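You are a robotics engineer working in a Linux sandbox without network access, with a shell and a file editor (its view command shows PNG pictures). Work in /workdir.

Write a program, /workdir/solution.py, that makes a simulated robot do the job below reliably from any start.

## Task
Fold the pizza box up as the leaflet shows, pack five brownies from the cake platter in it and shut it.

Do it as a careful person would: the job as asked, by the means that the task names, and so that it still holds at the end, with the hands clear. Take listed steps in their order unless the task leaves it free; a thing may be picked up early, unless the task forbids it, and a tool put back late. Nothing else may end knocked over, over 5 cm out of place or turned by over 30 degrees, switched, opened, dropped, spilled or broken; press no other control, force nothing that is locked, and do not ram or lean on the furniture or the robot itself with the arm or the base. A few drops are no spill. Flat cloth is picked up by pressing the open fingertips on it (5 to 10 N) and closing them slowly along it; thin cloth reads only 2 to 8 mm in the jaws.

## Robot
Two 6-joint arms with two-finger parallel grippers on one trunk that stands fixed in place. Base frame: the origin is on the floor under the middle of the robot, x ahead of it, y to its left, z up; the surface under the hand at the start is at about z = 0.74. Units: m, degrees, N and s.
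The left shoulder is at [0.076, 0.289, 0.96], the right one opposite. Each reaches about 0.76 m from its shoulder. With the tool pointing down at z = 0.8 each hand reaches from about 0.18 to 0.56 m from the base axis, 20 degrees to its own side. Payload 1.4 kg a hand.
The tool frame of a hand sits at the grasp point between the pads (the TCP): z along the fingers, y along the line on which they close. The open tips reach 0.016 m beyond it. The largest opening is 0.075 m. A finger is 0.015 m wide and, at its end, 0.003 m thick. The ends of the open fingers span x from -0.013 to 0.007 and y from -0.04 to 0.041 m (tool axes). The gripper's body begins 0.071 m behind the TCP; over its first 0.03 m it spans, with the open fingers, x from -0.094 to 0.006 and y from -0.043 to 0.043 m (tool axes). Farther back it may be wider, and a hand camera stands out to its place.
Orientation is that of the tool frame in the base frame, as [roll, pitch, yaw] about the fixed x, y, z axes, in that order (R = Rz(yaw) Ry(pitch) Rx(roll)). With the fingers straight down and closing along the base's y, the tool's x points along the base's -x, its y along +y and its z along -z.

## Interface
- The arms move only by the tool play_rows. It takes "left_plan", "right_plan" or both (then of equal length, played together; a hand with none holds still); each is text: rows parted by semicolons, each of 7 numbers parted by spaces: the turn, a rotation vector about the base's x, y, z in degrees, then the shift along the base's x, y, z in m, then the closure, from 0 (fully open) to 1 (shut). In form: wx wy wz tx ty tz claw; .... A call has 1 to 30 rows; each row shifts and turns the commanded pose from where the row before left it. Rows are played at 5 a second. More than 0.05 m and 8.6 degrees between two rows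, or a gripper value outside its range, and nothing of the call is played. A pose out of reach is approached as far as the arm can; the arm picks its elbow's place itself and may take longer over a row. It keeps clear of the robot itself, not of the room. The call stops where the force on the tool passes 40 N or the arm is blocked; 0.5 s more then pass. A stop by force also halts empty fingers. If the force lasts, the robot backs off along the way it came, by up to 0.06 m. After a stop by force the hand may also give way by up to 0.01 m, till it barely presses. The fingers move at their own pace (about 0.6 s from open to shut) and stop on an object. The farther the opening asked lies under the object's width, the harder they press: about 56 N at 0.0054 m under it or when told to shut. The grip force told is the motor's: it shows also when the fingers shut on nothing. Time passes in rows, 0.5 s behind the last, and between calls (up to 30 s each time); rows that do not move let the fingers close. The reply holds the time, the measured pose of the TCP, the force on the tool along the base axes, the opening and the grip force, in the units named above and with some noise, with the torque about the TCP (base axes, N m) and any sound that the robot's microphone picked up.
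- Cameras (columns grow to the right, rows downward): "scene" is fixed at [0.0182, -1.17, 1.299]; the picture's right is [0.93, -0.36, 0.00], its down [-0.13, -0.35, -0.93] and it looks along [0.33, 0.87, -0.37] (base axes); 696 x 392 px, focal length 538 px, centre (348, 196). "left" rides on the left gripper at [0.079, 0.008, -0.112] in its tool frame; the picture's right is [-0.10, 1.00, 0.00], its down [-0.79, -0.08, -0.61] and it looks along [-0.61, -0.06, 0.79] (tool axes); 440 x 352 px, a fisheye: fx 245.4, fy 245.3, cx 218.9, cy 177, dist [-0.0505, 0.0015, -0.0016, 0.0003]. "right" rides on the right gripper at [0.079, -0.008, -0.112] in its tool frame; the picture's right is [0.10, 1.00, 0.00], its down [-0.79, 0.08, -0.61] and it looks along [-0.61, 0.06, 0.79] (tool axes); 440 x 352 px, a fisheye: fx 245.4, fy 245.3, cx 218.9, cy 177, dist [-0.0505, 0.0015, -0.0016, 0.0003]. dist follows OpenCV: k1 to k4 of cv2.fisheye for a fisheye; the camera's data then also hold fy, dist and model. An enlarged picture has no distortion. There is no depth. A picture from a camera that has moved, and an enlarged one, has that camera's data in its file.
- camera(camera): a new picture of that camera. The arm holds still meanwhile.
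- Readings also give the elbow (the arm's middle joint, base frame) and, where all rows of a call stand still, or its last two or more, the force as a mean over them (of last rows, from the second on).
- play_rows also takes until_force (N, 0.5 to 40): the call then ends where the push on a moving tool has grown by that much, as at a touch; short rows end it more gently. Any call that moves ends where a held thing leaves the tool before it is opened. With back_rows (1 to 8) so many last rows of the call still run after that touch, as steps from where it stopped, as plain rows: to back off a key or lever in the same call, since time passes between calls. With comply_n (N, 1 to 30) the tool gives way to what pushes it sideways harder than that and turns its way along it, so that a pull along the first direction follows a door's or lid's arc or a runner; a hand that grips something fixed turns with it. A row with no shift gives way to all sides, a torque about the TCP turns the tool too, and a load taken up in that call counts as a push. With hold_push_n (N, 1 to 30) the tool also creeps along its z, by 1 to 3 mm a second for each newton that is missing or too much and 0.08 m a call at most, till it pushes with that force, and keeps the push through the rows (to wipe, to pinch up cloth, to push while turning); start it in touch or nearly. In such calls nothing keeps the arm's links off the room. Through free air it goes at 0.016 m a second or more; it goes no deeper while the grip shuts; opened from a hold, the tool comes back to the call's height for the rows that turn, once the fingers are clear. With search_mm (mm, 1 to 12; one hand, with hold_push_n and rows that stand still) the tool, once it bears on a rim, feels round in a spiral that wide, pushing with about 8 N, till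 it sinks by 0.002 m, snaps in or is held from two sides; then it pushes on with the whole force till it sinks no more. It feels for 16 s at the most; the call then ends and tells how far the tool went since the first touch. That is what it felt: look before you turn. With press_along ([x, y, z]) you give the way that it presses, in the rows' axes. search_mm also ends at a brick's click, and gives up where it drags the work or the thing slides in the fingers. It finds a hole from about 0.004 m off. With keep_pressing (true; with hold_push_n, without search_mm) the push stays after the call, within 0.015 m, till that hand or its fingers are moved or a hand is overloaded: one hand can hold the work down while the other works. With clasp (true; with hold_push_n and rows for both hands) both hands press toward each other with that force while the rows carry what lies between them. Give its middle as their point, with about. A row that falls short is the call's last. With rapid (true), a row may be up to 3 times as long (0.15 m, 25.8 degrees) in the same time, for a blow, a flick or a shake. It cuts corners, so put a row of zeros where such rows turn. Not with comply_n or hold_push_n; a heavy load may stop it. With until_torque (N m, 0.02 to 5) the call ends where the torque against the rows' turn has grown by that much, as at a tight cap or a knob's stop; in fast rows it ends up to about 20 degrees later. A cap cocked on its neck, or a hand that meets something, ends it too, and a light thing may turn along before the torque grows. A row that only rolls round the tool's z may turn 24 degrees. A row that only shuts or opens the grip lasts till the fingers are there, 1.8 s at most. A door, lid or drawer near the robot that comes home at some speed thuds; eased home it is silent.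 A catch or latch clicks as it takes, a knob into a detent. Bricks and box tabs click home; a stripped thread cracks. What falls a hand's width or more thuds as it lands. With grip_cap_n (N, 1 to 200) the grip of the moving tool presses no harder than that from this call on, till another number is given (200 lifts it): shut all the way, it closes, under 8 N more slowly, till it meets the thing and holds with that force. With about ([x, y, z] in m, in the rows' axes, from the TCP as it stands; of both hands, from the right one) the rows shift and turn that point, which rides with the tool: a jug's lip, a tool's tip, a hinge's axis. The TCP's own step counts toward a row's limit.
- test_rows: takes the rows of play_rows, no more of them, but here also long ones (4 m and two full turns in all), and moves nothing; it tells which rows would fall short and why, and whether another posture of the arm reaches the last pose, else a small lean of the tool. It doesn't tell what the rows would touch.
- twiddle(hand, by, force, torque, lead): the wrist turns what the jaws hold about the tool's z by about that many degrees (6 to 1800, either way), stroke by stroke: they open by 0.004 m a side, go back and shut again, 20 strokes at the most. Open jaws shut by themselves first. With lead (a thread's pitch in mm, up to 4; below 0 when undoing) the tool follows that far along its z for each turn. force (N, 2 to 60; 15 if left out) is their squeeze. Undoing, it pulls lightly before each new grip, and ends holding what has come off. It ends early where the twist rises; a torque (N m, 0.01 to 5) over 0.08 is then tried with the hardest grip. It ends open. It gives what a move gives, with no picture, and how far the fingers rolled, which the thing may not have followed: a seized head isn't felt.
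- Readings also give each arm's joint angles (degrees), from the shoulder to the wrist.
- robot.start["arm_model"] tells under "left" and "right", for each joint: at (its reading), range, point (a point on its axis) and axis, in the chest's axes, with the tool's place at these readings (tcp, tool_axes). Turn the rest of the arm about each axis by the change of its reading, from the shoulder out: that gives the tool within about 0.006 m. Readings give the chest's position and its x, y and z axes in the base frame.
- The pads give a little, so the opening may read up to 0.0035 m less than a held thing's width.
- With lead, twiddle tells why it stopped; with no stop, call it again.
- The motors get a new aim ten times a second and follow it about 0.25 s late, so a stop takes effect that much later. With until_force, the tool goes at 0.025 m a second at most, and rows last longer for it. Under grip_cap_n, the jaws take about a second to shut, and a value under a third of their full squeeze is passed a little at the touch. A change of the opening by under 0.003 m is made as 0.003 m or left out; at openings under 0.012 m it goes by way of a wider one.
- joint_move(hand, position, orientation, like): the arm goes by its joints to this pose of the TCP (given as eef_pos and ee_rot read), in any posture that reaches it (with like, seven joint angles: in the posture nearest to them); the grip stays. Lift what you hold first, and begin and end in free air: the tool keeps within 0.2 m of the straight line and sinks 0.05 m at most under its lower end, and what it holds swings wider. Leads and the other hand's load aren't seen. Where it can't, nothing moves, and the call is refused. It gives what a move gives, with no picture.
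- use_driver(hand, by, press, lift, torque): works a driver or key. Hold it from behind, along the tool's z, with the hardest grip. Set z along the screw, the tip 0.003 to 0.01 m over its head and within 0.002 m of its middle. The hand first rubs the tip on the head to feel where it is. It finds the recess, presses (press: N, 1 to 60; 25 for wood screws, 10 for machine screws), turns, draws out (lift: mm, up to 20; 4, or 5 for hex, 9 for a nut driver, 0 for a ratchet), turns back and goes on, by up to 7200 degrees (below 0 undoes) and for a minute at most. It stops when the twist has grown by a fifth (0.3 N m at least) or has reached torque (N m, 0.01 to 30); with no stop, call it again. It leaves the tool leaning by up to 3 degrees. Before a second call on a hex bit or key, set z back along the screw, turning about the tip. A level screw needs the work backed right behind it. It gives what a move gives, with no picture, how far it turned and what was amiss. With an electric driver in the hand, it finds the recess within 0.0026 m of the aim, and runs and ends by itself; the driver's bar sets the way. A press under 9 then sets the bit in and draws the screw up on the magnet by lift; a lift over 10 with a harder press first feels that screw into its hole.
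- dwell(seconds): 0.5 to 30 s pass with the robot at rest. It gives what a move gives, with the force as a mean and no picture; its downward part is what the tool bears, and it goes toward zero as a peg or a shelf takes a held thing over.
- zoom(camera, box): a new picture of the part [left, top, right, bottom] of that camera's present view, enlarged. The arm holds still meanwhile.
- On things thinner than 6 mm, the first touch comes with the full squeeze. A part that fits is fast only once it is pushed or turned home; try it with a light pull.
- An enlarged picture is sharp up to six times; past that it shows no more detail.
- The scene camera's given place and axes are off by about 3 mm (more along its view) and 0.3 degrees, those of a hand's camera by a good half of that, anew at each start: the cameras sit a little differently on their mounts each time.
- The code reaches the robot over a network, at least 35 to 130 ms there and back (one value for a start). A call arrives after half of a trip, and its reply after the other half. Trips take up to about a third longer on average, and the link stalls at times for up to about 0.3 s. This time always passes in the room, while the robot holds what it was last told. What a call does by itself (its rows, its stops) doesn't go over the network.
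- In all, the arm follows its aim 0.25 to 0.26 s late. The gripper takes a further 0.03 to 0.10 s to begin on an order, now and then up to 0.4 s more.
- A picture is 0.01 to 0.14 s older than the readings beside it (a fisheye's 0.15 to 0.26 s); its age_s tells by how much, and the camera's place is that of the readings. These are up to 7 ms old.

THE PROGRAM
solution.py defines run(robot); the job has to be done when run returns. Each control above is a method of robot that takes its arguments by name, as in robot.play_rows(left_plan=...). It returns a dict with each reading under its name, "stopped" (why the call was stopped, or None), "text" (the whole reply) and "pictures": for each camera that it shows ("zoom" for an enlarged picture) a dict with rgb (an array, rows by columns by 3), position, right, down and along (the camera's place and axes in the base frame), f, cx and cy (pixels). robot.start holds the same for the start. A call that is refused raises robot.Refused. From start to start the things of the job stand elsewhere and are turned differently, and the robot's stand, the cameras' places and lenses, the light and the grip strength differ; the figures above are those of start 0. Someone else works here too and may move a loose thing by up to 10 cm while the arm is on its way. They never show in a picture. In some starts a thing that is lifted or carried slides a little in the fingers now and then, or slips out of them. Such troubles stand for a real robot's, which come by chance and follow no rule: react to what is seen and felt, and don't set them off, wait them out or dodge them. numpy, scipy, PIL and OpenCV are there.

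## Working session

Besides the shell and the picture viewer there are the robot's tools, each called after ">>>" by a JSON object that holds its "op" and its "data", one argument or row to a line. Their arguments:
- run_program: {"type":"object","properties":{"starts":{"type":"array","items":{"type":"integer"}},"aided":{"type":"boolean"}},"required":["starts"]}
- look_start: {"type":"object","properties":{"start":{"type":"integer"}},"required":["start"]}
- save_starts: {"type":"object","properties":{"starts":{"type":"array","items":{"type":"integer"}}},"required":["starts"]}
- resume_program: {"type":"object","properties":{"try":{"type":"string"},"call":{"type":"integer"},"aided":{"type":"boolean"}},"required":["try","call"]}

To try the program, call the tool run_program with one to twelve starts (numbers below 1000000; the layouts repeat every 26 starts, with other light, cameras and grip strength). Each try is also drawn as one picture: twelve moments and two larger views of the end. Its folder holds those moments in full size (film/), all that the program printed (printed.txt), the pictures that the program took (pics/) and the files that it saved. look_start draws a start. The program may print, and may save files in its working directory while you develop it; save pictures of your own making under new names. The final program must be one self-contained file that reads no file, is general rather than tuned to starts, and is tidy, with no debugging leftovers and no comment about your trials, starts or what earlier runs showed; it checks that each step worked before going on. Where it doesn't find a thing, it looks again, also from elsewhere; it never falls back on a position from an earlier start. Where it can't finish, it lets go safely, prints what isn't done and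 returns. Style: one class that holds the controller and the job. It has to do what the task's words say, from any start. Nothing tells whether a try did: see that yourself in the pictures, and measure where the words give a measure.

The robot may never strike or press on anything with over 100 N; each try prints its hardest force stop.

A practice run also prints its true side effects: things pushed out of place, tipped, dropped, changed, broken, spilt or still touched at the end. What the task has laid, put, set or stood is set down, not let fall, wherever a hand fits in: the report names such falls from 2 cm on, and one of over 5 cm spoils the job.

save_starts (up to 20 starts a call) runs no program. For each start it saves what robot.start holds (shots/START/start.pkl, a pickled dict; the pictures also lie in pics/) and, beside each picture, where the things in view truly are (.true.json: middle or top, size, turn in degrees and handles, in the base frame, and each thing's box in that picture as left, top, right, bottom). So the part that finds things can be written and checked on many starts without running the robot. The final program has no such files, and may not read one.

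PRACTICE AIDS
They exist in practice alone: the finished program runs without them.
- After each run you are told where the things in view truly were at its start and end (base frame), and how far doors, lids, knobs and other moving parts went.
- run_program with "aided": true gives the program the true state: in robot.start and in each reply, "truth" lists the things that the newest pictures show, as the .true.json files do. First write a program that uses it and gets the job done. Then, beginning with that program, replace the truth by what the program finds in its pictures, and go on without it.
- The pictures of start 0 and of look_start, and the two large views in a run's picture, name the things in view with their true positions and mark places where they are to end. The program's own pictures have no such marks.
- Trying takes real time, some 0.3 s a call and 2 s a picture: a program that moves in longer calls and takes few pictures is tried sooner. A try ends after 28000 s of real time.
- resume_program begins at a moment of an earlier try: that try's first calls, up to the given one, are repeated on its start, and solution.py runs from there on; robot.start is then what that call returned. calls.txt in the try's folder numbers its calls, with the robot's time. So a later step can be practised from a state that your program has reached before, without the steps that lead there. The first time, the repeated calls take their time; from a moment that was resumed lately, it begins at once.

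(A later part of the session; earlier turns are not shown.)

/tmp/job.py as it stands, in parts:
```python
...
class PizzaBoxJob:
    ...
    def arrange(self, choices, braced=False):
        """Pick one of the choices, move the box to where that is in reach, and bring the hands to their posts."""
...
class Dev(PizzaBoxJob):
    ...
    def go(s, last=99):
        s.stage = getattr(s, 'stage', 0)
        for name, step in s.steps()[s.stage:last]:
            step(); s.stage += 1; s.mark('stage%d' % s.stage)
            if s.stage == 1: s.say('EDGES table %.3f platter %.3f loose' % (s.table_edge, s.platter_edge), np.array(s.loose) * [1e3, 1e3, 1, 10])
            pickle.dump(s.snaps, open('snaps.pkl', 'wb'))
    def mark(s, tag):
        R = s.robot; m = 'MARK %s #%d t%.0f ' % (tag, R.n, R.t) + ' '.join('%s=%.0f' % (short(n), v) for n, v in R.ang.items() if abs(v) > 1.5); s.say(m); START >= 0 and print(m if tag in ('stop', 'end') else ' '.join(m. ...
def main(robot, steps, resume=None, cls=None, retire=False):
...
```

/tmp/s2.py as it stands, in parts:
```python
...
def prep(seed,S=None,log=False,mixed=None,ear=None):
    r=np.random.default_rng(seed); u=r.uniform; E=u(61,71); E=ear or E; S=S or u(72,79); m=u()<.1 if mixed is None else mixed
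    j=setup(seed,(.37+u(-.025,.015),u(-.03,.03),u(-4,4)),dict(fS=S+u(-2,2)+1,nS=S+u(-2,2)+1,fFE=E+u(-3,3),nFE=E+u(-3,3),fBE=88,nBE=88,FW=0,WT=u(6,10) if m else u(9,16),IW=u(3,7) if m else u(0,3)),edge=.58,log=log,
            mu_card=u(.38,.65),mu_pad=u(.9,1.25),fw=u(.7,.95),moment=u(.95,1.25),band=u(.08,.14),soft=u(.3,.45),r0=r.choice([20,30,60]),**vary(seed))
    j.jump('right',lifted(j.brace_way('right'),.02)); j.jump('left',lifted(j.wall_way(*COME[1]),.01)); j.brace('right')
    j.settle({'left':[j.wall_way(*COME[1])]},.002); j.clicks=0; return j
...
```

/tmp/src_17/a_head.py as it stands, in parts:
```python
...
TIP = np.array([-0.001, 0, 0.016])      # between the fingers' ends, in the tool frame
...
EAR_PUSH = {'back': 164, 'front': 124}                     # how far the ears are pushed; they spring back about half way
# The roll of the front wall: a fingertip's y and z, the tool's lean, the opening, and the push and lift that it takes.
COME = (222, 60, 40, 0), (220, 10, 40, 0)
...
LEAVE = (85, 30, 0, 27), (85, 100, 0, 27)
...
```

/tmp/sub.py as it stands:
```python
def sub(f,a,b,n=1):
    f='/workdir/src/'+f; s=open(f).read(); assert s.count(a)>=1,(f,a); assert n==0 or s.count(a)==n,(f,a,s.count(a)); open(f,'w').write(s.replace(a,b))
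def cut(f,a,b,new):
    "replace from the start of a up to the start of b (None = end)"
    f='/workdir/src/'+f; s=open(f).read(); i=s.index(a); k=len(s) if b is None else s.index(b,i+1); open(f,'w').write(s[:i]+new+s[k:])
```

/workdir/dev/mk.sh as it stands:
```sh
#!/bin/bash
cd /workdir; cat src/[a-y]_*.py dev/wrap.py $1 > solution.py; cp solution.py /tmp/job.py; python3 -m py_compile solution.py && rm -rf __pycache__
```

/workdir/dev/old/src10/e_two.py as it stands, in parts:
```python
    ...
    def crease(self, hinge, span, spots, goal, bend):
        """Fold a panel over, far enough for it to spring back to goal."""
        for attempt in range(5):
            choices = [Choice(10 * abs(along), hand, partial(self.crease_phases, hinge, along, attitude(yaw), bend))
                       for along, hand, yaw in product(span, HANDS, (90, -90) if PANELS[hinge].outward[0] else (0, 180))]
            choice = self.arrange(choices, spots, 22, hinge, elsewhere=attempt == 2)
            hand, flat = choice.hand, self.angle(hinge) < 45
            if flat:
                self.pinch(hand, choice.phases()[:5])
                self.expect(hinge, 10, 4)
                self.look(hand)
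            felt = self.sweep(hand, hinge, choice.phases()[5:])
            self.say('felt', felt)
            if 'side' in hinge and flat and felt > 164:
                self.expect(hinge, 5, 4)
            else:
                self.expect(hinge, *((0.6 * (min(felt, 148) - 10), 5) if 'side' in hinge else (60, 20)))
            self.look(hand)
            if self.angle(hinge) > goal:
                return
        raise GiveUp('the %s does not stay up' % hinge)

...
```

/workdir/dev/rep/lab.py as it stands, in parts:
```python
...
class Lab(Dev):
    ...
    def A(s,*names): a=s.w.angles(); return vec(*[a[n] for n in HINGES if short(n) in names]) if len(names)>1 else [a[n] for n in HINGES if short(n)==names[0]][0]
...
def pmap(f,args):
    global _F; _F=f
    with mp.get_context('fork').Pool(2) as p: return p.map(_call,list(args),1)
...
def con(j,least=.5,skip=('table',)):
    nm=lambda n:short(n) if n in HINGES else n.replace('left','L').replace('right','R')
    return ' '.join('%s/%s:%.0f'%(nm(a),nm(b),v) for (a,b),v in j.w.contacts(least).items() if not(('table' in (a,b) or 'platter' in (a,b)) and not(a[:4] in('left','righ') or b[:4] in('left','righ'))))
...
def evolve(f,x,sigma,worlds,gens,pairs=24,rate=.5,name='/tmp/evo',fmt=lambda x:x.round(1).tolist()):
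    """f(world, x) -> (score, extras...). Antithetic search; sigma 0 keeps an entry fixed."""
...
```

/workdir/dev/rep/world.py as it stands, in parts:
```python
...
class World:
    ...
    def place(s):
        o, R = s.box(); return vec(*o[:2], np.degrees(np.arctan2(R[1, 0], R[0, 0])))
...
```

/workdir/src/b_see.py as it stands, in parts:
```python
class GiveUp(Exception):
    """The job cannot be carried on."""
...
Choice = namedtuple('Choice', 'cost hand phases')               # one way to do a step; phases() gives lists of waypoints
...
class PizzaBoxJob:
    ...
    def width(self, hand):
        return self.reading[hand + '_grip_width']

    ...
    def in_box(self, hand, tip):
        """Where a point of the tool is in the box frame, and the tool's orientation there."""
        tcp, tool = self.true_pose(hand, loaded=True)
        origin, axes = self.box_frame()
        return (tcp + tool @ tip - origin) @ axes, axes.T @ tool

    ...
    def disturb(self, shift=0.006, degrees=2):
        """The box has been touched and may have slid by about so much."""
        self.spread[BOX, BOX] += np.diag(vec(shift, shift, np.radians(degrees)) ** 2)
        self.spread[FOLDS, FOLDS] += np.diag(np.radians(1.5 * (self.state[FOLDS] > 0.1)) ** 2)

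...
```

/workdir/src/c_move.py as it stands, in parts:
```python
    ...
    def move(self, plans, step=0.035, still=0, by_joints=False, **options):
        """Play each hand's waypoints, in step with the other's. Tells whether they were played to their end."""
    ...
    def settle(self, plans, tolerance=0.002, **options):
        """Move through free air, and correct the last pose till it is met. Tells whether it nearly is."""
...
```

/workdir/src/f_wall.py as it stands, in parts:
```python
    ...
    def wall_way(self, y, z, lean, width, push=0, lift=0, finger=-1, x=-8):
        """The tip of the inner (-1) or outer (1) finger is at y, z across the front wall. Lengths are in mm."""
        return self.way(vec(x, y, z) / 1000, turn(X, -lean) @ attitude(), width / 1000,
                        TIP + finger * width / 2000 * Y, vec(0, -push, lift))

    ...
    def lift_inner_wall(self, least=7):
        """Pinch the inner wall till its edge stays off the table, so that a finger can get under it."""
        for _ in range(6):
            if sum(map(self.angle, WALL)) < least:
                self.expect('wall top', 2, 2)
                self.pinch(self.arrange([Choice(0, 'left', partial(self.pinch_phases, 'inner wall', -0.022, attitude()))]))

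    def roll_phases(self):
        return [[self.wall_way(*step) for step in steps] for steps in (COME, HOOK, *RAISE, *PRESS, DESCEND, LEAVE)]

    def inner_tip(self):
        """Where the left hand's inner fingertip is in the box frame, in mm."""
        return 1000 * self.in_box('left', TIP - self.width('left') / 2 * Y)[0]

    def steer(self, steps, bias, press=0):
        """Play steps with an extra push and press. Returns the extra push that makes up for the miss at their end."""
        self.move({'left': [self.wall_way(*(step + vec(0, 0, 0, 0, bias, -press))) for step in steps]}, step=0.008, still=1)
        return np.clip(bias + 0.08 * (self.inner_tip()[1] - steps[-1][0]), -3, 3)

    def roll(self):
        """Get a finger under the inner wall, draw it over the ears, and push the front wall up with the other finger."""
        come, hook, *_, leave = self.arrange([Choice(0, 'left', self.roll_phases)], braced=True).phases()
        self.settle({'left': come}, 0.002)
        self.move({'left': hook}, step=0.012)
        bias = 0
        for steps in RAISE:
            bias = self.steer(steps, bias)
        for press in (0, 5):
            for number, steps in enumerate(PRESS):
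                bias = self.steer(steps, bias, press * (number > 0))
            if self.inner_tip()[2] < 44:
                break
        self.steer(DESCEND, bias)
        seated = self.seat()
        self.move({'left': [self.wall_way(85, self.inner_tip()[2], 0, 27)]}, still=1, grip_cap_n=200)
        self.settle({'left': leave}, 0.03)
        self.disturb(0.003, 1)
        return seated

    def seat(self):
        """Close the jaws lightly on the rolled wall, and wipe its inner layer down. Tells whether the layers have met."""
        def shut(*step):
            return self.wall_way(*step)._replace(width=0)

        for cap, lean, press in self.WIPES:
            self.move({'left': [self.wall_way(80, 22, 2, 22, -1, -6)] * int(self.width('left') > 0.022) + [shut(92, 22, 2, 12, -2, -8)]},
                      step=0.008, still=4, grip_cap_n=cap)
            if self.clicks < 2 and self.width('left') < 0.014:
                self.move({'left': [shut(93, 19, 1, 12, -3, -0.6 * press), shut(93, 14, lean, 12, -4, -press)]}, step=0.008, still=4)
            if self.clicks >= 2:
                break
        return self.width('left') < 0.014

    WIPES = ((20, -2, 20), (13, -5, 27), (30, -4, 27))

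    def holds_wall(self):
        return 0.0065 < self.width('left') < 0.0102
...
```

```bash
cd /workdir; cp -r src /tmp/src_18; cat /tmp/e5.py; sed -n 1,210p src/e_two.py
```

```text
class Exp(Dev):
    TWIST = 155 if START % 2 else 150
    def FINGER(s, h): return -s.width(h) / 2 * Y * (h == 'left' and s.stage == 4)
def run(robot): main(robot, lambda j: j.go(5), cls=Exp)

    # ------------------------------------------------------------ lifting a panel off the table

    def pinch_way(self, hinge, along, tool, lean=0.0, width=OPEN, press=0, up=0.0, squeeze=0.0):
        """The jaws are astride of a panel that lies nearly flat, with the inner fingertip on the panel's parent."""
        panel, inset = PANELS[hinge], OPEN - 0.005 - BREADTH[hinge] * cos(self.angle(hinge))
        spot = panel.hinge + along * np.abs(cross(panel.outward, Z)) - inset * panel.outward + (CARD + up) * Z
        return self.way(spot, turn(cross(panel.outward, Z), lean) @ tool, width - squeeze,
                        TIP - np.sign(tool[:, 1] @ panel.outward) * (width / 2 + 0.001) * Y,
                        -press * (Z + 0.1 * (lean > 3) * panel.outward))

    def pinch_phases(self, hinge, along, tool):
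        """Waypoints to come over a flat panel, to press beside its crease, and to come away after leaning over."""
        at = partial(self.pinch_way, hinge, along, tool)
        return [[at(up=0.085), at(up=0.012)], [at(up=up) for up in (0.008, 0.004, 0)] + [at(press=press) for press in (4, 9, 14)],
                [at(35, 0.07, 7)], [at(35, press=3), at(35, up=0.006), at(17, up=0.03), at(up=0.085)]]

    def pinch(self, choice):
        """Lift a panel's edge: catch it with the outer fingertip, and lean the hand over on the inner one."""
        hand, (above, down, ease, away), (hinge, _, tool) = choice.hand, choice.phases(), choice.phases.args
        at, rest, breadth = partial(self.pinch_way, *choice.phases.args), self.angle(hinge), BREADTH[hinge]
        catch, hold = (7, 4.5) if hinge in WALL else (14, 14) if rest < 7 else (10, 10)      # a light grip bends the wall's top
        press, crease = 22, cross(PANELS[hinge].outward, Z)
        self.settle({hand: above[1:]}, 0.0025)
        self.move({hand: down}, still=1)
        tilt = (-2.2 - np.degrees(self.in_box(hand, TIP)[1][2, 1]) * np.sign(tool[:, 1] @ PANELS[hinge].outward)) * (rest < 7)
        self.move({hand: [at(tilt / 2, press=14), at(tilt, press=15), at(tilt, press=19), at(tilt, press=press)]})
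        for _ in range(3 * (rest < 7)):                    # tilt on till the outer finger, too, bears on the table
            if self.reading[hand + '_ft_torque'] @ self.box_frame()[1] @ crease < -0.028 * self.reading[hand + '_contact_force'][2]:
                tilt -= 1.1
                self.move({hand: [at(tilt, press=press)]})
        self.move({hand: [at(tilt, OPEN - 0.005, press, squeeze=0.013)]}, still=2, grip_cap_n=catch)
        inset, share = self.width(hand) - breadth * cos(rest), np.linspace(0, 1, 10)[1:]
        height = np.minimum(breadth * sin(rest) + inset * sin(35 * share), 0.8 * breadth)
        widths = inset * cos(35 * share) + np.sqrt(breadth ** 2 - height ** 2)
        asked = np.maximum(widths - 0.008 - 0.004 * share, 0.046)
        self.move({hand: [at(lean, width, press, squeeze=width - goal) for lean, width, goal in zip(35 * share, widths, asked)]},
                  step=0.05, grip_cap_n=hold)
        self.settle({hand: ease + away}, 0.03, grip_cap_n=200)
        self.disturb(0.004, 1.5)
        self.expect(hinge, max(rest, 0) + 12, 12)
        self.look(hand)

    # ------------------------------------------------------------ the sides

    @staticmethod
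    def side_choices(phases, side, pitches=(0, 12, 25)):
        """Ways to work on a side: with either hand, somewhere along it, the tool leaning toward the hand's own side."""
        return [Choice(15 * abs(along) + 0.08 * pitch + (yaw == 90 * SIDE[hand]), hand,
                       partial(phases, side, along, turn(X, -SIDE[hand] * pitch) @ attitude(yaw)))
                for hand, along, yaw, pitch in product(HANDS, (0, 0.035, -0.035, 0.07, -0.07), (90, -90), pitches)]

    def side_way(self, side, along, tool, angle, depth, moment=0, press=2):
        """The shut jaws hold a side at an angle, their tips so far from its crease."""
        panel = PANELS[side]
        swing = turn(cross(panel.outward, Z), angle - 90)
        way = self.way(panel.hinge + along * Y + CARD / 2 * Z + depth * swing[:, 2], swing @ tool, 0, force=-press * Z)
        return way._replace(wrench=way.wrench + np.r_[NONE, moment * self.box_frame()[1] @ cross(panel.outward, Z)])

    def grip_phases(self, side, along, tool):
        """Waypoints to come astride of a side whose edge is off the table, and to shut the jaws, which stands it up."""
        panel, rest = PANELS[side], self.angle(side)
        edge, height = BREADTH[side] * cos(rest) + 0.01, np.clip(BREADTH[side] * sin(rest) - 0.019, 0.004, 0.02)

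        bear = np.interp(rest, (30, 60), (6, 0))

        def at(share, up=0.0, press=0):
            width = share * min(edge + 0.02, OPEN)
            return self.way(panel.hinge + along * Y + (0.003 + share * (edge - 0.003)) * panel.outward + (height + up) * Z,
                            turn(cross(Z, panel.outward), 4 * share) @ tool, width,
                            TIP + np.sign(tool[:, 1] @ panel.outward) * width / 2 * Y, -press * Z)

        return [[at(1, 0.09), at(1, 0.04), at(1)], [at(share, press=bear) for share in np.linspace(7 / 8, 0, 8)]
                + [self.side_way(side, along, tool, 90, height + 0.004, press=bear)]]

    TWIST = 150

    def twist_side_phases(self, side, along, tool, depth=0.02):
        """Waypoints to turn a gripped side over till its ears meet the floor, and to stand it up again."""
        at = partial(self.side_way, side, along, tool, depth=depth)
        return [[at(angle, moment=np.interp(angle, (90, 125, 150), (0.1, 0.25, 0.5))) for angle in np.linspace(90, self.TWIST, 7)],
                [at(angle) for angle in (130, 110, 90)]]

    def grip_side(self, choice):
        """Take hold of a side and tell whether that worked."""
        hand, (above, shut) = choice.hand, choice.phases()
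        self.settle({hand: above[1:2]}, 0.003)
        self.move({hand: above[2:]}, step=0.02, still=1)
        self.move({hand: shut[:-1]}, grip_cap_n=30)
        self.move({hand: shut[-1:]}, still=2, grip_cap_n=200)
        self.disturb(0.006, 2)
        if self.layers(hand) == 1:
            self.aim[hand] = self.side_way(*choice.phases.args, 90, self.depth(hand))._replace(wrench=shut[-1].wrench)
            self.move({hand: [self.side_way(*choice.phases.args, 90, self.depth(hand))]})
            return True
        self.release(hand)
        self.expect(choice.phases.args[0], self.angle(choice.phases.args[0]) + 10, 12)
        return False

    def depth(self, hand):
        """How far the fingertips are over the crease of the upright side that they grip."""
        return self.in_box(hand, TIP)[0][2] - CARD / 2

    def layers(self, hand):
        """How many layers of card a hand's shut jaws hold."""
        return np.searchsorted([0.001, 0.0036, 0.009], self.width(hand))

    def twist_side(self, side, then):
        """Grip a side, turn it over so far that it springs back upright, and leave the box ready for what comes then."""
        places, effort = self.places()
        grips = [grip for grip in self.side_choices(self.grip_phases, side) if self.plan([grip])[0] > -8] or self.side_choices(self.grip_phases, side)
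        twists = [grip._replace(phases=partial(self.twist_side_phases, *grip.phases.args)) for grip in grips]
        twist = self.plan(twists, places, effort)[1]
        grip = self.arrange([grips[twists.index(twist)]._replace(cost=-8)])
        if self.grip_side(grip):
            depth = self.depth(grip.hand)
            self.take_along(grip.hand, [twist])
            over, back = twist.phases(depth=depth)
            self.move({grip.hand: over}, still=3)
            self.move({grip.hand: back}, still=1)
            self.expect(side, 80, 4)
            if self.layers(grip.hand) == 1:
                self.take_along(grip.hand, then)
            else:
                self.expect(side, 65, 18)
            self.release(grip.hand)
            for ear in EARS:
                if PANELS[ear].parent == side:
                    self.expect(ear, -15, 12)
        self.look(grip.hand)

    def fold_sides(self):
        """The side comes first whose edge is best within reach, and that lets the other one be brought there."""
        sides = SIDES[::1 if self.table_edge < 0.205 else -1]
        pinches = [self.side_choices(self.pinch_phases, side, (0,)) for side in sides]
        for side, choices, then in zip(sides, pinches, (pinches[1], self.wall_choices())):
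            for _ in range(9):
                if self.angle(side) < 16:
                    self.pinch(self.arrange(choices))
                elif self.angle(side) < 71:
                    self.twist_side(side, then)
            if self.angle(side) < 66:
                raise GiveUp('the %s does not stay up' % side)

    # ------------------------------------------------------------ the ears

    def posed(self, name, angles):
        """Rotation and shift that take a panel from the flat blank into the box frame, with some hinges at these angles."""
        folds = self.state[FOLDS].copy()
        folds[[HINGES.index(hinge) for hinge in angles]] = np.radians(list(angles.values()))
        return (part[NAMES.index(name)] for part in fold_blank(folds))

    def behind(self, ear, angle, tool, lever, off, push):
        """The waypoint at which the shut fingers touch the back of an ear, so far from its crease."""
        panel, (rotation, shift) = PANELS[ear], self.posed(ear, {ear: angle})
        tip, back = rotation @ (panel.hinge + lever * panel.outward) + shift, -rotation[:, 2]
        tip[2] = max(tip[2] + np.interp(angle, (-10, 30), (0.008, 0)), 0.02)
        normals, distances = finger_faces(0)
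        edge = (RIM_POINT[RIM_PANEL == NAMES.index(ear)] @ rotation.T + shift - tip) @ tool + TIP
        rates = normals @ (back @ tool)
        crossings = (edge @ normals.T - distances) / np.where(np.abs(rates) < 1e-6, 1e-6, rates)
        enter, leave = np.where(rates > -1e-6, crossings, -1).max(1), np.where(rates > -1e-6, 1, crossings).min(1)
        clear = max([np.abs(back @ tool) @ vec(0.008, 0.003, 0), *leave[leave > enter]])
        return self.way(tip + (clear + CARD / 2 + off) * back, tool, 0, force=-push * back)

    def ear_phases(self, ear, pitch):
        """Waypoints to come down behind an ear, to push it right over, and to let it spring back."""
        start, sense, end = self.angle(ear), np.sign(PANELS[ear].hinge[:2]).prod(), EAR_PUSH[ear.split()[1]]

        def at(angle, off=0.0, push=0.0):
            yaw = np.interp(angle, (-25, 5, 30, 150), (0, -25, -25, 5) if 'near' in ear else (0, 0, 0, 25))
            lever = min(np.interp(angle, (70, 130), (0.054, 0.049)), np.interp(angle - start, (-4, 0, 25), (0.026, 0.042, 0.054)))
            return self.behind(ear, angle, turn(Y, -pitch) @ attitude(sense * yaw), lever, off, push)

        down = at(start - np.clip(2 * self.doubt(ear), 4, 20), 0.009)
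        return [[lifted(down, 0.08), lifted(down, 0.04), down],
                [at(angle, push=np.interp(angle - start, (0, 30, 190), (0.3, 0.9, 1.9))) for angle in np.linspace(start, end, end // 12)],
                [at(0.85 * end, 0.003), at(0.7 * end, 0.006), at(0.58 * end, 0.009), lifted(at(0.58 * end, 0.009), 0.08)]]

    def fold_ear(self, ear):
        """Push an ear in with one hand, while the other holds the box down."""
        hand = 'left' if 'front' in ear else 'right'
        if hand in self.bracing:
            self.let_go()
        choices = [Choice(0.15 * pitch, hand, partial(self.ear_phases, ear, pitch)) for pitch in (0, 12, 24)]
        above, over, back = self.arrange(choices, braced=True).phases()
        self.settle({hand: above[1:2]}, 0.004)
        self.move({hand: above[2:] + over}, step=0.025, still=2)
        self.settle({hand: back}, 0.03)
        self.disturb(0.003, 1)
        self.expect(ear, EAR_PUSH[ear.split()[1]] / 2, 20)
        self.look(hand)

    def fold_ears(self):
        for ear in EARS * 3:
            if self.angle(ear) < 0.4 * EAR_PUSH[ear.split()[1]]:
                self.fold_ear(ear)
        if min(map(self.angle, EARS)) < 45:
            raise GiveUp('an ear does not stay folded in')

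    def inspect(self, guesses):
        """Look at the whole box from above, and measure the hinges that have a guess (angle, spread) anew."""
        self.let_go()
        self.glide('left', self.way(vec(0, 0.13, 0.15), attitude(-80), OPEN))
        for hinge, guess in guesses.items():
            self.expect(hinge, *guess)
        self.look('left')
        for hinge in guesses:
            if self.doubt(hinge) > 5:
                self.expect(hinge, self.angle(hinge), 4.5)
```

```bash
cd /workdir; cat dev/wrap.py; cat dev/lg.sh
```

```text
# ---------------------------------------------------------------- DEV
import os, sys, pickle, glob, traceback
np.set_printoptions(precision=1, suppress=True, linewidth=220)
START = int(re.findall(r'start(\d+)', os.getcwd())[-1]) if 'start' in os.getcwd() else -1
START_DRY = '/dry' in os.getcwd()
def short(n): return {'front wall':'FW','wall top':'WT','inner wall':'IW','back wall':'BW','lid':'L','flap':'FL'}.get(n) or n[0]+''.join(w[0] for w in n.split()[1:]).upper()
def own(n): return n[10:].replace('left', 'far').replace('right', 'near').replace('lid wing', 'wing').replace('lid flap', 'flap')
def pad(j):
    n = TILT + 1 - len(j.state); j.state = np.pad(j.state, (0, n)); j.spread = np.pad(j.spread, (0, n))
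class Spy:
    def __init__(s, robot):
        s.r, s.start, s.n, s.Refused = robot, robot.start, 0, robot.Refused
        s.ang, s.seen, s.box, s.br, s.t, s.tilt = {}, {}, None, [], 0, 0; s.trace = [(0, 'start', {}, {a: b for a, b in robot.start.items() if a not in ('pictures', 'truth')})]; s.take(robot.start)
    def take(s, r):
        s.t = r.get('time_s', s.t); T = r.get('truth') or []
        s.seen = {own(t['name']): t['now'] for t in T if 'now' in t}; s.ang.update(s.seen)
        for t in T:
            if t['name'] == 'pizza box': s.box = vec(*t['centre'][:2], (t['yaw'] + 360) % 360 - 180); s.tilt = t['tilt']
        b = [t for t in T if t['name'] == 'brownie']
        if b: s.br = b
    def __getattr__(s, name):
        def f(**k):
            r = getattr(s.r, name)(**k); s.n += 1; s.take(r); s.last = r; s.trace.append((s.n, name, k, {a: b for a, b in r.items() if a not in ('pictures', 'truth')})); return r
        return f
class Dev(PizzaBoxJob):
    SAVE = None
    def __init__(s, robot, resume=None):
        s.out = open('log.txt', 'w', buffering=1); s.snaps = {}; s.pics = []; s.told = {}
        super().__init__(Spy(robot))
        if resume:
            S = pickle.load(open(glob.glob('/workdir/runs/%s_start%d' % (resume, START))[0] + '/snaps.pkl', 'rb'))
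            t = min(S, key=lambda t: abs(t - robot.start['time_s'])); d = pickle.loads(S[t]); s.robot.n = d.pop('n'); s.robot.ang = {**d.pop('ang'), **s.robot.ang}
            d['aim'] = {h: Way(*w) for h, w in d['aim'].items()}; d['bracing'] = set(d['bracing']); s.__dict__.update(d); pad(s); s.snaps[t] = S[t]; s.say('resumed at call', s.robot.n, 't', t, robot.start['time_s'])
    def say(s, *a): print(*a, file=s.out)
    def keep(s):
        d = {k: v for k, v in s.__dict__.items() if k not in ('robot', 'out', 'snaps', 'pics', 'told', 'hold', 'out_dir')}
        d['aim'] = {h: tuple(w) for h, w in s.aim.items()}
        d['reading'] = {k: v for k, v in s.reading.items() if k != 'pictures'}
        s.snaps[s.robot.t] = pickle.dumps({**d, 'n': s.robot.n, 'ang': dict(s.robot.ang)})
    def where(s):
        fr = [f for f in traceback.extract_stack() if f.name not in ('move', 'where', 'observe', 'head', 'settle', 'glide', 'look', 'plan', '<module>', 'run', 'main')]
        return '%s:%d' % (fr[-1].name[:9], fr[-1].lineno) if fr else ''
    def head(s):
        R = s.robot; ch = {n: v for n, v in R.seen.items() if abs(v - s.told.get(n, 0)) >= 1}; s.told.update(ch)
        b = '' if R.box is None else ' B%.0f,%.0f,%.1f%s' % (R.box[0] * 1e3, R.box[1] * 1e3, R.box[2], ' tilt%s' % R.tilt if R.tilt else '')
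        if b == s.told.get('b'): b = ''
        else: s.told['b'] = b
        return '#%d t%.0f %s%s %s' % (R.n, R.t, s.where(), b, ' '.join('%s=%.0f' % (short(n), v) for n, v in ch.items()))
    def move(s, plans, *a, **k):
        ok = super().move(plans, *a, **k); o = ''
        if START_DRY:
            for h, w in plans.items():
                m = s.margin(h, stack(w))
                if m.min() < 2: o += ' MARG%s%.0f@%d/%d' % (h[0], m.min(), m.argmin(), len(m))
            g = s.between(s.occupied('left', s.aim['left'], True), s.occupied('right', s.aim['right'], True))
            if g < 5: o += ' GAP%.0f' % g
        for h in plans:
            p, T = s.in_box(h, TIP + (s.FINGER(h) if hasattr(s, 'FINGER') else 0)); F = np.array(s.reading[h + '_contact_force']) @ s.box_frame()[1]
            o += ' |%s %.0f,%.0f,%.0f w%.1f g%.0f F%.0f,%.0f,%.0f' % (h[0], *p * 1e3, s.width(h) * 1e3, s.reading[h + '_gripper_force'], *F)
        x = [l for l in s.reading['text'].split('\n') if 'out of reach' in l or 'ound' in l[:8] or 'hear' in l or 'lick' in l]
        s.say(s.head() + o, (s.reading['stopped'] or '')[-110:], *[l[-150:] for l in x]); s.keep()
        return ok
    def rebase(s, *a, **k):
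        super().rebase(*a, **k)
        if len(s.aim) == 2: s.keep()
    def observe(s, hand, picture):
        s.pics.append(dict(n=s.robot.n, hand=hand, pic=picture, state=s.state.copy(), spread=s.spread.copy(), reading={k: v for k, v in s.reading.items() if k not in ('pictures', 'truth')}, aim=dict(s.aim), sighted=set(s.sighted), ang=dict(s.robot.ang), box=s.robot.box))
        ok = super().observe(hand, picture); R = s.robot; e = s.state[BOX]
        A = ' '.join('%s~%.0f(%.0f)±%.0f' % (short(n), s.angle(n), R.ang.get(n, 0), s.doubt(n)) for n in HINGES if max(abs(s.angle(n)), abs(R.ang.get(n, 0))) > 1.5)
        s.say(s.head(), 'SEE', hand[0], 'ok' if ok else 'FAIL', '%.2f %d %s' % (s.match[0], s.match[1], 'anew' * s.match[2]), 'est %.0f,%.0f,%.1f' % (e[0] * 1e3, e[1] * 1e3, np.degrees(e[2])), A); s.keep()
        return ok
    def plan(s, choices, places=None, *a):
        import time; t = time.process_time(); sc, c, p = r = super().plan(choices, places, *a); A = getattr(c.phases, 'args', ())[:4]
        eul = lambda T: Rotation.from_matrix(T @ np.diag([-1., 1, -1])).as_euler('zxy', degrees=True).round()
        if len(choices) > 1 or places is not None or s.where().startswith('arrange'): s.say('PLAN', s.where(), 's%.0f %s %s' % (sc, (p * [1e3, 1e3, 57.3]).round() if places is not None else '-', c.hand[0]), *[eul(x) if np.ndim(x) == 2 else x for x in A], 'cpu%.1f' % (time.process_time() - t))
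        if sc < 0 and places is None and s.where().startswith('arrange'):
            for c2 in choices[:3]: s.say('   WHY', s.why(c2.hand, stack([w for ph in c2.phases() for w in ph])))
        return r
    def why(s, hand, way):
        q, give, spare = s.motor_angles(hand, way); tcp, tool, *_, balls = forward(s.root[hand], q + give); hull = tcp[..., None, :] + HULL @ undo(tool)
        P = dict(ledge=1e3 * (outside(hull, *LEDGE) - LEDGE_GAP - 0.012 * (np.abs(hull[..., 1]) > 0.22)).min(-1), col=1e3 * (outside(hull - s.root[hand], *COLUMN).min(-1) - LEDGE_GAP), spare=1e3 * spare, table=s.over_table(way), all=s.margin(hand, way))
        for k, v in enumerate(np.degrees(np.minimum(q + give - JOINT_RANGE[:, 0], JOINT_RANGE[:, 1] - q - give)).T): P['j%d' % (k + 1)] = v
        return ' '.join('%s%.0f@%d' % (k + '=', v.min(), v.argmin()) for k, v in P.items() if v.min() < 8)
    def settle(s, plans, tolerance=0.002, **k):
        ok = super().settle(plans, tolerance, **k)
        if not ok: s.say('MISS', *['%s %.0f' % (h[0], 1e3 * np.linalg.norm(s.aim[h].tcp - w[-1].tcp)) for h, w in plans.items()])
        return ok
    def go(s, last=99):
        s.stage = getattr(s, 'stage', 0)
        for name, step in s.steps()[s.stage:last]:
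            step(); s.stage += 1; s.mark('stage%d' % s.stage)
            if s.stage == 1: s.say('EDGES table %.3f platter %.3f loose' % (s.table_edge, s.platter_edge), np.array(s.loose) * [1e3, 1e3, 1, 10])
            pickle.dump(s.snaps, open('snaps.pkl', 'wb'))
    def mark(s, tag):
        R = s.robot; m = 'MARK %s #%d t%.0f ' % (tag, R.n, R.t) + ' '.join('%s=%.0f' % (short(n), v) for n, v in R.ang.items() if abs(v) > 1.5); s.say(m); START >= 0 and print(m if tag in ('stop', 'end') else ' '.join(m.split()[1:4]), end='; '); s.keep()
def main(robot, steps, resume=None, cls=None, retire=False):
    j = (cls or Dev)(robot, resume)
    try: steps(j)
    except GiveUp as e: print('GIVEUP', e); j.say('GIVEUP', e)
    except Exception: print(traceback.format_exc()[-700:]); j.say(traceback.format_exc())
    if retire:
        try: j.mark('stop'); j.retire()
        except Exception: print(traceback.format_exc()[-700:]); j.say(traceback.format_exc())
    j.mark('end'); pickle.dump(j.robot.trace, open('trace.pkl', 'wb')); pickle.dump(j.snaps, open('snaps.pkl', 'wb')); pickle.dump([{**p, 'aim': {h: tuple(w) for h, w in p['aim'].items()}} for p in j.pics], open('pics.pkl', 'wb'))
#!/bin/bash
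# lg.sh RUN START FROM TO [regex]: compact log
awk -v a=$3 -v b=$4 '/^#[0-9]+ /{n=substr($1,2)+0} n>=a&&n<=b' /workdir/runs/$1_start$2/log.txt | grep -E "${5:-.}" | sed -E 's/ g[0-9]{2} / /g; s/ g0 / /g; s/ w0.0//g; s/ w7[45]\.[0-9]//g; s/(left|right) hand out of reach.*(would meet the|joint) ([a-z0-9]+).*short by ([0-9.]+) m.*/OOR \3 \4/; s/ t[0-9]+ / /; s/:[0-9]+//; s/ cpu.*//; s/[a-zA-Z]+~-?[01]\(-?[012]\)±[0-9]+ ?//g; s/ +/ /g' | cut -c1-${W:-150}
```

```bash
cd /workdir; cat > /tmp/p.py <<'EOF'
exec(open('/tmp/sub.py').read())
cut('a_head.py',"# The roll of the front wall","LEAVE = ",'''# The roll of the front wall, in steps: a fingertip's y and z, the tool's lean, the opening, the push and the lift that it
# takes, and which finger it is. Lengths are in mm.
COME = (222, 60, 40, 0), (220, 10, 40, 0)
HOOK = ((218, 3, 40, 0), (218, 3, 40, 0, 0, -2), (217, 3, 40, 0, 0, -2), (214, 3, 40, 0, 1, -1), (198, 5, 40, 0, 2.5),
        (187, 24, 20, 0, 2.5), (172, 40, -3, 0, 2, -0.5), (154, 54, -15, 0, 2, -0.5), (135, 62, -20, 0, 2, -1),
        (118, 65, -20, 0, 2, -1.3))
DUCK = (150, 58, -15, 0), (185, 38, 15, 0), (192, 12, 40, 0), (170, 6, 45, 0)
RAISE = ((146, 5, 45, 0), (140, 13, 45, 0, 0.3, 0.9), (133, 26, 45, 0, 2.6, 3), (122, 36, 45, 0, 3.5, 2),
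         (107, 41, 45, 0, 4, 0.3))
SHIFT = (152, 40, 45, 0), (160, 64, 45, 40)
OVER = (135, 68, 45, 55, 1), (108, 76, 45, 55, 2), (82, 76, 45, 55, 2.5, -0.2)
PRESS = (75, 54, 25, 55, -2, -17),
HOLD = (107, 36, 25, 42, 0, -17, 1), (103, 36, 25, 42, 9, -9, 1)
EASE = (103, 36, 45, 42, 9, -3.5, 1),
FOLD = (103, 36, 25, 42, 9, -4, 1), (103, 29, -2, 34, 8, -9, 1)
DESCEND = (64, 19, 7, 28, -1.2, -2.6),
WIPES = (20, -2, 20), (13, -5, 27), (30, -4, 27)           # the grip, the lean and the press that seat the inner wall
''')
cut('f_wall.py',"    def roll_phases(self):","    def seat(self):",'''    def roll_phases(self):
        return [[self.wall_way(*step) for step in steps]
                for steps in (COME, HOOK, DUCK, RAISE, SHIFT, OVER, PRESS, HOLD, EASE, FOLD, DESCEND, LEAVE)]

    def inner_tip(self):
        """Where the left hand's inner fingertip is in the box frame, in mm."""
        return 1000 * self.in_box('left', TIP - self.width('left') / 2 * Y)[0]

    def stroke(self, steps, step=0.012, still=1, **options):
        self.move({'left': [self.wall_way(*values) for values in steps]}, step, still, **options)

    def roll(self):
        """Roll the front wall over the ears. Tells whether its two layers have met."""
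        come, *_, leave = self.arrange([Choice(0, 'left', self.roll_phases)], braced=True).phases()
        self.settle({'left': come}, 0.002)
        self.stroke(HOOK, still=0)                         # get under the inner wall and crease the wall's top
        self.stroke(DUCK, 0.025, 0)
        self.stroke(RAISE)                                 # get under the front wall and stand it up
        self.stroke(SHIFT, 0.02, 0)
        self.stroke(OVER, 0.008)                           # lay the inner wall on the ears
        for _ in range(3):
            self.stroke(PRESS, 0.008)                      # pressed down, the ears stand the sides upright
            self.stroke(HOLD)                              # the outer finger pins them there with the front wall
            self.stroke(EASE)                              # relieved, the ears spring back against it
            self.stroke(FOLD)
            if self.inner_tip()[2] < 44:
                break
        self.stroke(DESCEND, 0.008)
        seated = self.seat()
        self.stroke([(85, self.inner_tip()[2], 0, 27)], grip_cap_n=200)
        self.settle({'left': leave}, 0.03)
        self.disturb(0.003, 1)
        return seated

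''')
sub('f_wall.py',"in self.WIPES:","in WIPES:")
sub('f_wall.py',"    WIPES = ((20, -2, 20), (13, -5, 27), (30, -4, 27))\n\n","")
sub('f_wall.py',"""        for _ in range(6):
            self.lift_inner_wall()
            seated""","""        for attempt in range(5):
            self.lift_inner_wall(7 + 5 * attempt)
            seated""")
sub('e_two.py',"    TWIST = 150\n\n","")
sub('e_two.py',"self.TWIST","150")
EOF
python3 /tmp/p.py; grep -n "def cut" -A6 /tmp/sub.py; grep -n "^LEAVE" src/a_head.py; dev/mk.sh /tmp/e.py
cat > /tmp/s13.py <<'EOF'
exec(open('/tmp/s2.py').read().rsplit("def chain",1)[0])
def ready(seed,**o):
    j=prep(seed,**o); j.stroke(HOOK,still=0); j.stroke(DUCK,.025,0); j.stroke(RAISE); j.stroke(SHIFT,.02,0); return j
full=lambda s:(tuple(s)+(0,0,-1)[len(s)-4:])
X0=np.array([full(s) for s in OVER[1:]+PRESS+HOLD+EASE+FOLD+DESCEND],float)
def rest(j,x,say=False,cycles=2):
    T={}; p0=j.w.place()
    def note(t): T[t]=np.r_[j.A('FW','WT','IW'),j.A('fFE'),j.A('nFE'),j.A('fS'),j.A('nS'),j.inner_tip()[1:],1e3*np.hypot(*(j.w.place()-p0)[:2])]; say and print(t,T[t].round(),con(j)); return T[t]
    j.stroke([OVER[0],*x[:2]],.008); note('over')
    for n in range(cycles):
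        j.stroke(x[2:3],.008); note('press'); j.stroke(x[3:5]); note('hold'); j.stroke(x[5:6]); e=note('ease'); j.stroke(x[6:8]); note('fold')
        if j.inner_tip()[2]<44: break
    j.stroke(x[8:9],.008); a=note('desc'); g=a[0]>75 and a[1]+a[2]>120
    if g: j.seat(); a=note('seat')
    return .3*g+.5*(j.clicks>0)+.2*g*min(T['desc'][1],88)/88-.15*n-.01*min(max(e[3:5].max()-92,0),20)-.015*min(max(a[-1]-3,0),20),g,j.clicks>0,n,a[-1]
if __name__=='__main__':
    t=time.time(); R=pmap(lambda s:rest(ready(s),X0),range(100,130)); print(np.array(R,float).round(2).T,np.mean(R,0),time.time()-t)
EOF
python3 /tmp/s13.py
```

```text
3:def cut(f,a,b,new):
4-    "replace from the start of a up to the start of b (None = end)"
5-    f='/workdir/src/'+f; s=open(f).read(); i=s.index(a); k=len(s) if b is None else s.index(b,i+1); open(f,'w').write(s[:i]+new+s[k:])
233:LEAVE = (85, 30, 0, 27), (85, 100, 0, 27)
[[1.  0.5 0.9 0.9 0.4 1.  0.8 1.  1.  0.5 1.  1.  0.4 0.9 1.  1.  0.4 0.5 0.5 0.9 0.9 0.7 0.8 0.2 0.9 1.  1.  0.7 1.  1. ]
 [1.  1.  1.  1.  1.  1.  1.  1.  1.  1.  1.  1.  1.  1.  1.  1.  1.  1.  1.  1.  1.  1.  1.  1.  1.  1.  1.  1.  1.  1. ]
 [1.  0.  1.  1.  0.  1.  1.  1.  1.  0.  1.  1.  0.  1.  1.  1.  0.  0.  0.  1.  1.  1.  1.  0.  1.  1.  1.  1.  1.  1. ]
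 [0.  0.  0.  0.  0.  0.  1.  0.  0.  0.  0.  0.  0.  0.  0.  0.  0.  0.  0.  0.  0.  1.  1.  1.  0.  0.  0.  1.  0.  0. ]
 [0.8 0.5 0.2 0.9 0.7 0.7 1.4 0.3 0.6 0.6 0.5 0.9 0.8 0.5 0.8 0.6 0.8 0.2 0.4 0.6 0.3 7.2 0.9 2.  0.3 1.1 1.2 8.4 1.3 0.4]] [0.8 1.  0.7 0.2 1.2] 62.82567071914673
```

```bash
cd /workdir; cat > /tmp/e5.py <<'EOF'
class Exp(Dev):
    def FINGER(s, h): return -s.width(h) / 2 * Y * (h == 'left' and s.stage == 4)
    def roll(s):
        s.rolls = getattr(s, 'rolls', 0) + 1
        if s.rolls > 2: raise GiveUp('two rolls failed')
        r = super().roll(); s.mark('roll'); return r
def run(robot): main(robot, lambda j: j.go(5), cls=Exp)
EOF
cat > /tmp/ev13.py <<'EOF'
exec(open('/tmp/s13.py').read().rsplit("if __na"+"me__",1)[0])
SG=np.array([[4,3,5,0,.5,.3,0],[4,3,5,0,.6,.5,0],[4,3,4,4,.8,2,0],[3,3,3,3,1.5,2,0],[0,3,3,3,2,2,0],[0,3,5,3,2,1.5,0],[0,3,4,3,2,1.5,0],[0,3,4,3,2,1.5,0],[4,3,3,2,1,1.2,0]],float)
J=[ready(s) for s in range(500,532)]; J=[j for j in J if j.A('FW')>30]; print(len(J),flush=True)
x=evolve(lambda w,x:rest(J[w],x,cycles=1),X0,SG,len(J),26,pairs=24,rate=.5,name='/tmp/evo13'); print(x.round(1))
EOF
rm -f /tmp/evo13.stop; (nice -n 19 python3 /tmp/ev13.py > /tmp/ev13.log 2>&1 &); sleep 3; dev/mk.sh /tmp/e5.py
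```

```text
(no output)
```

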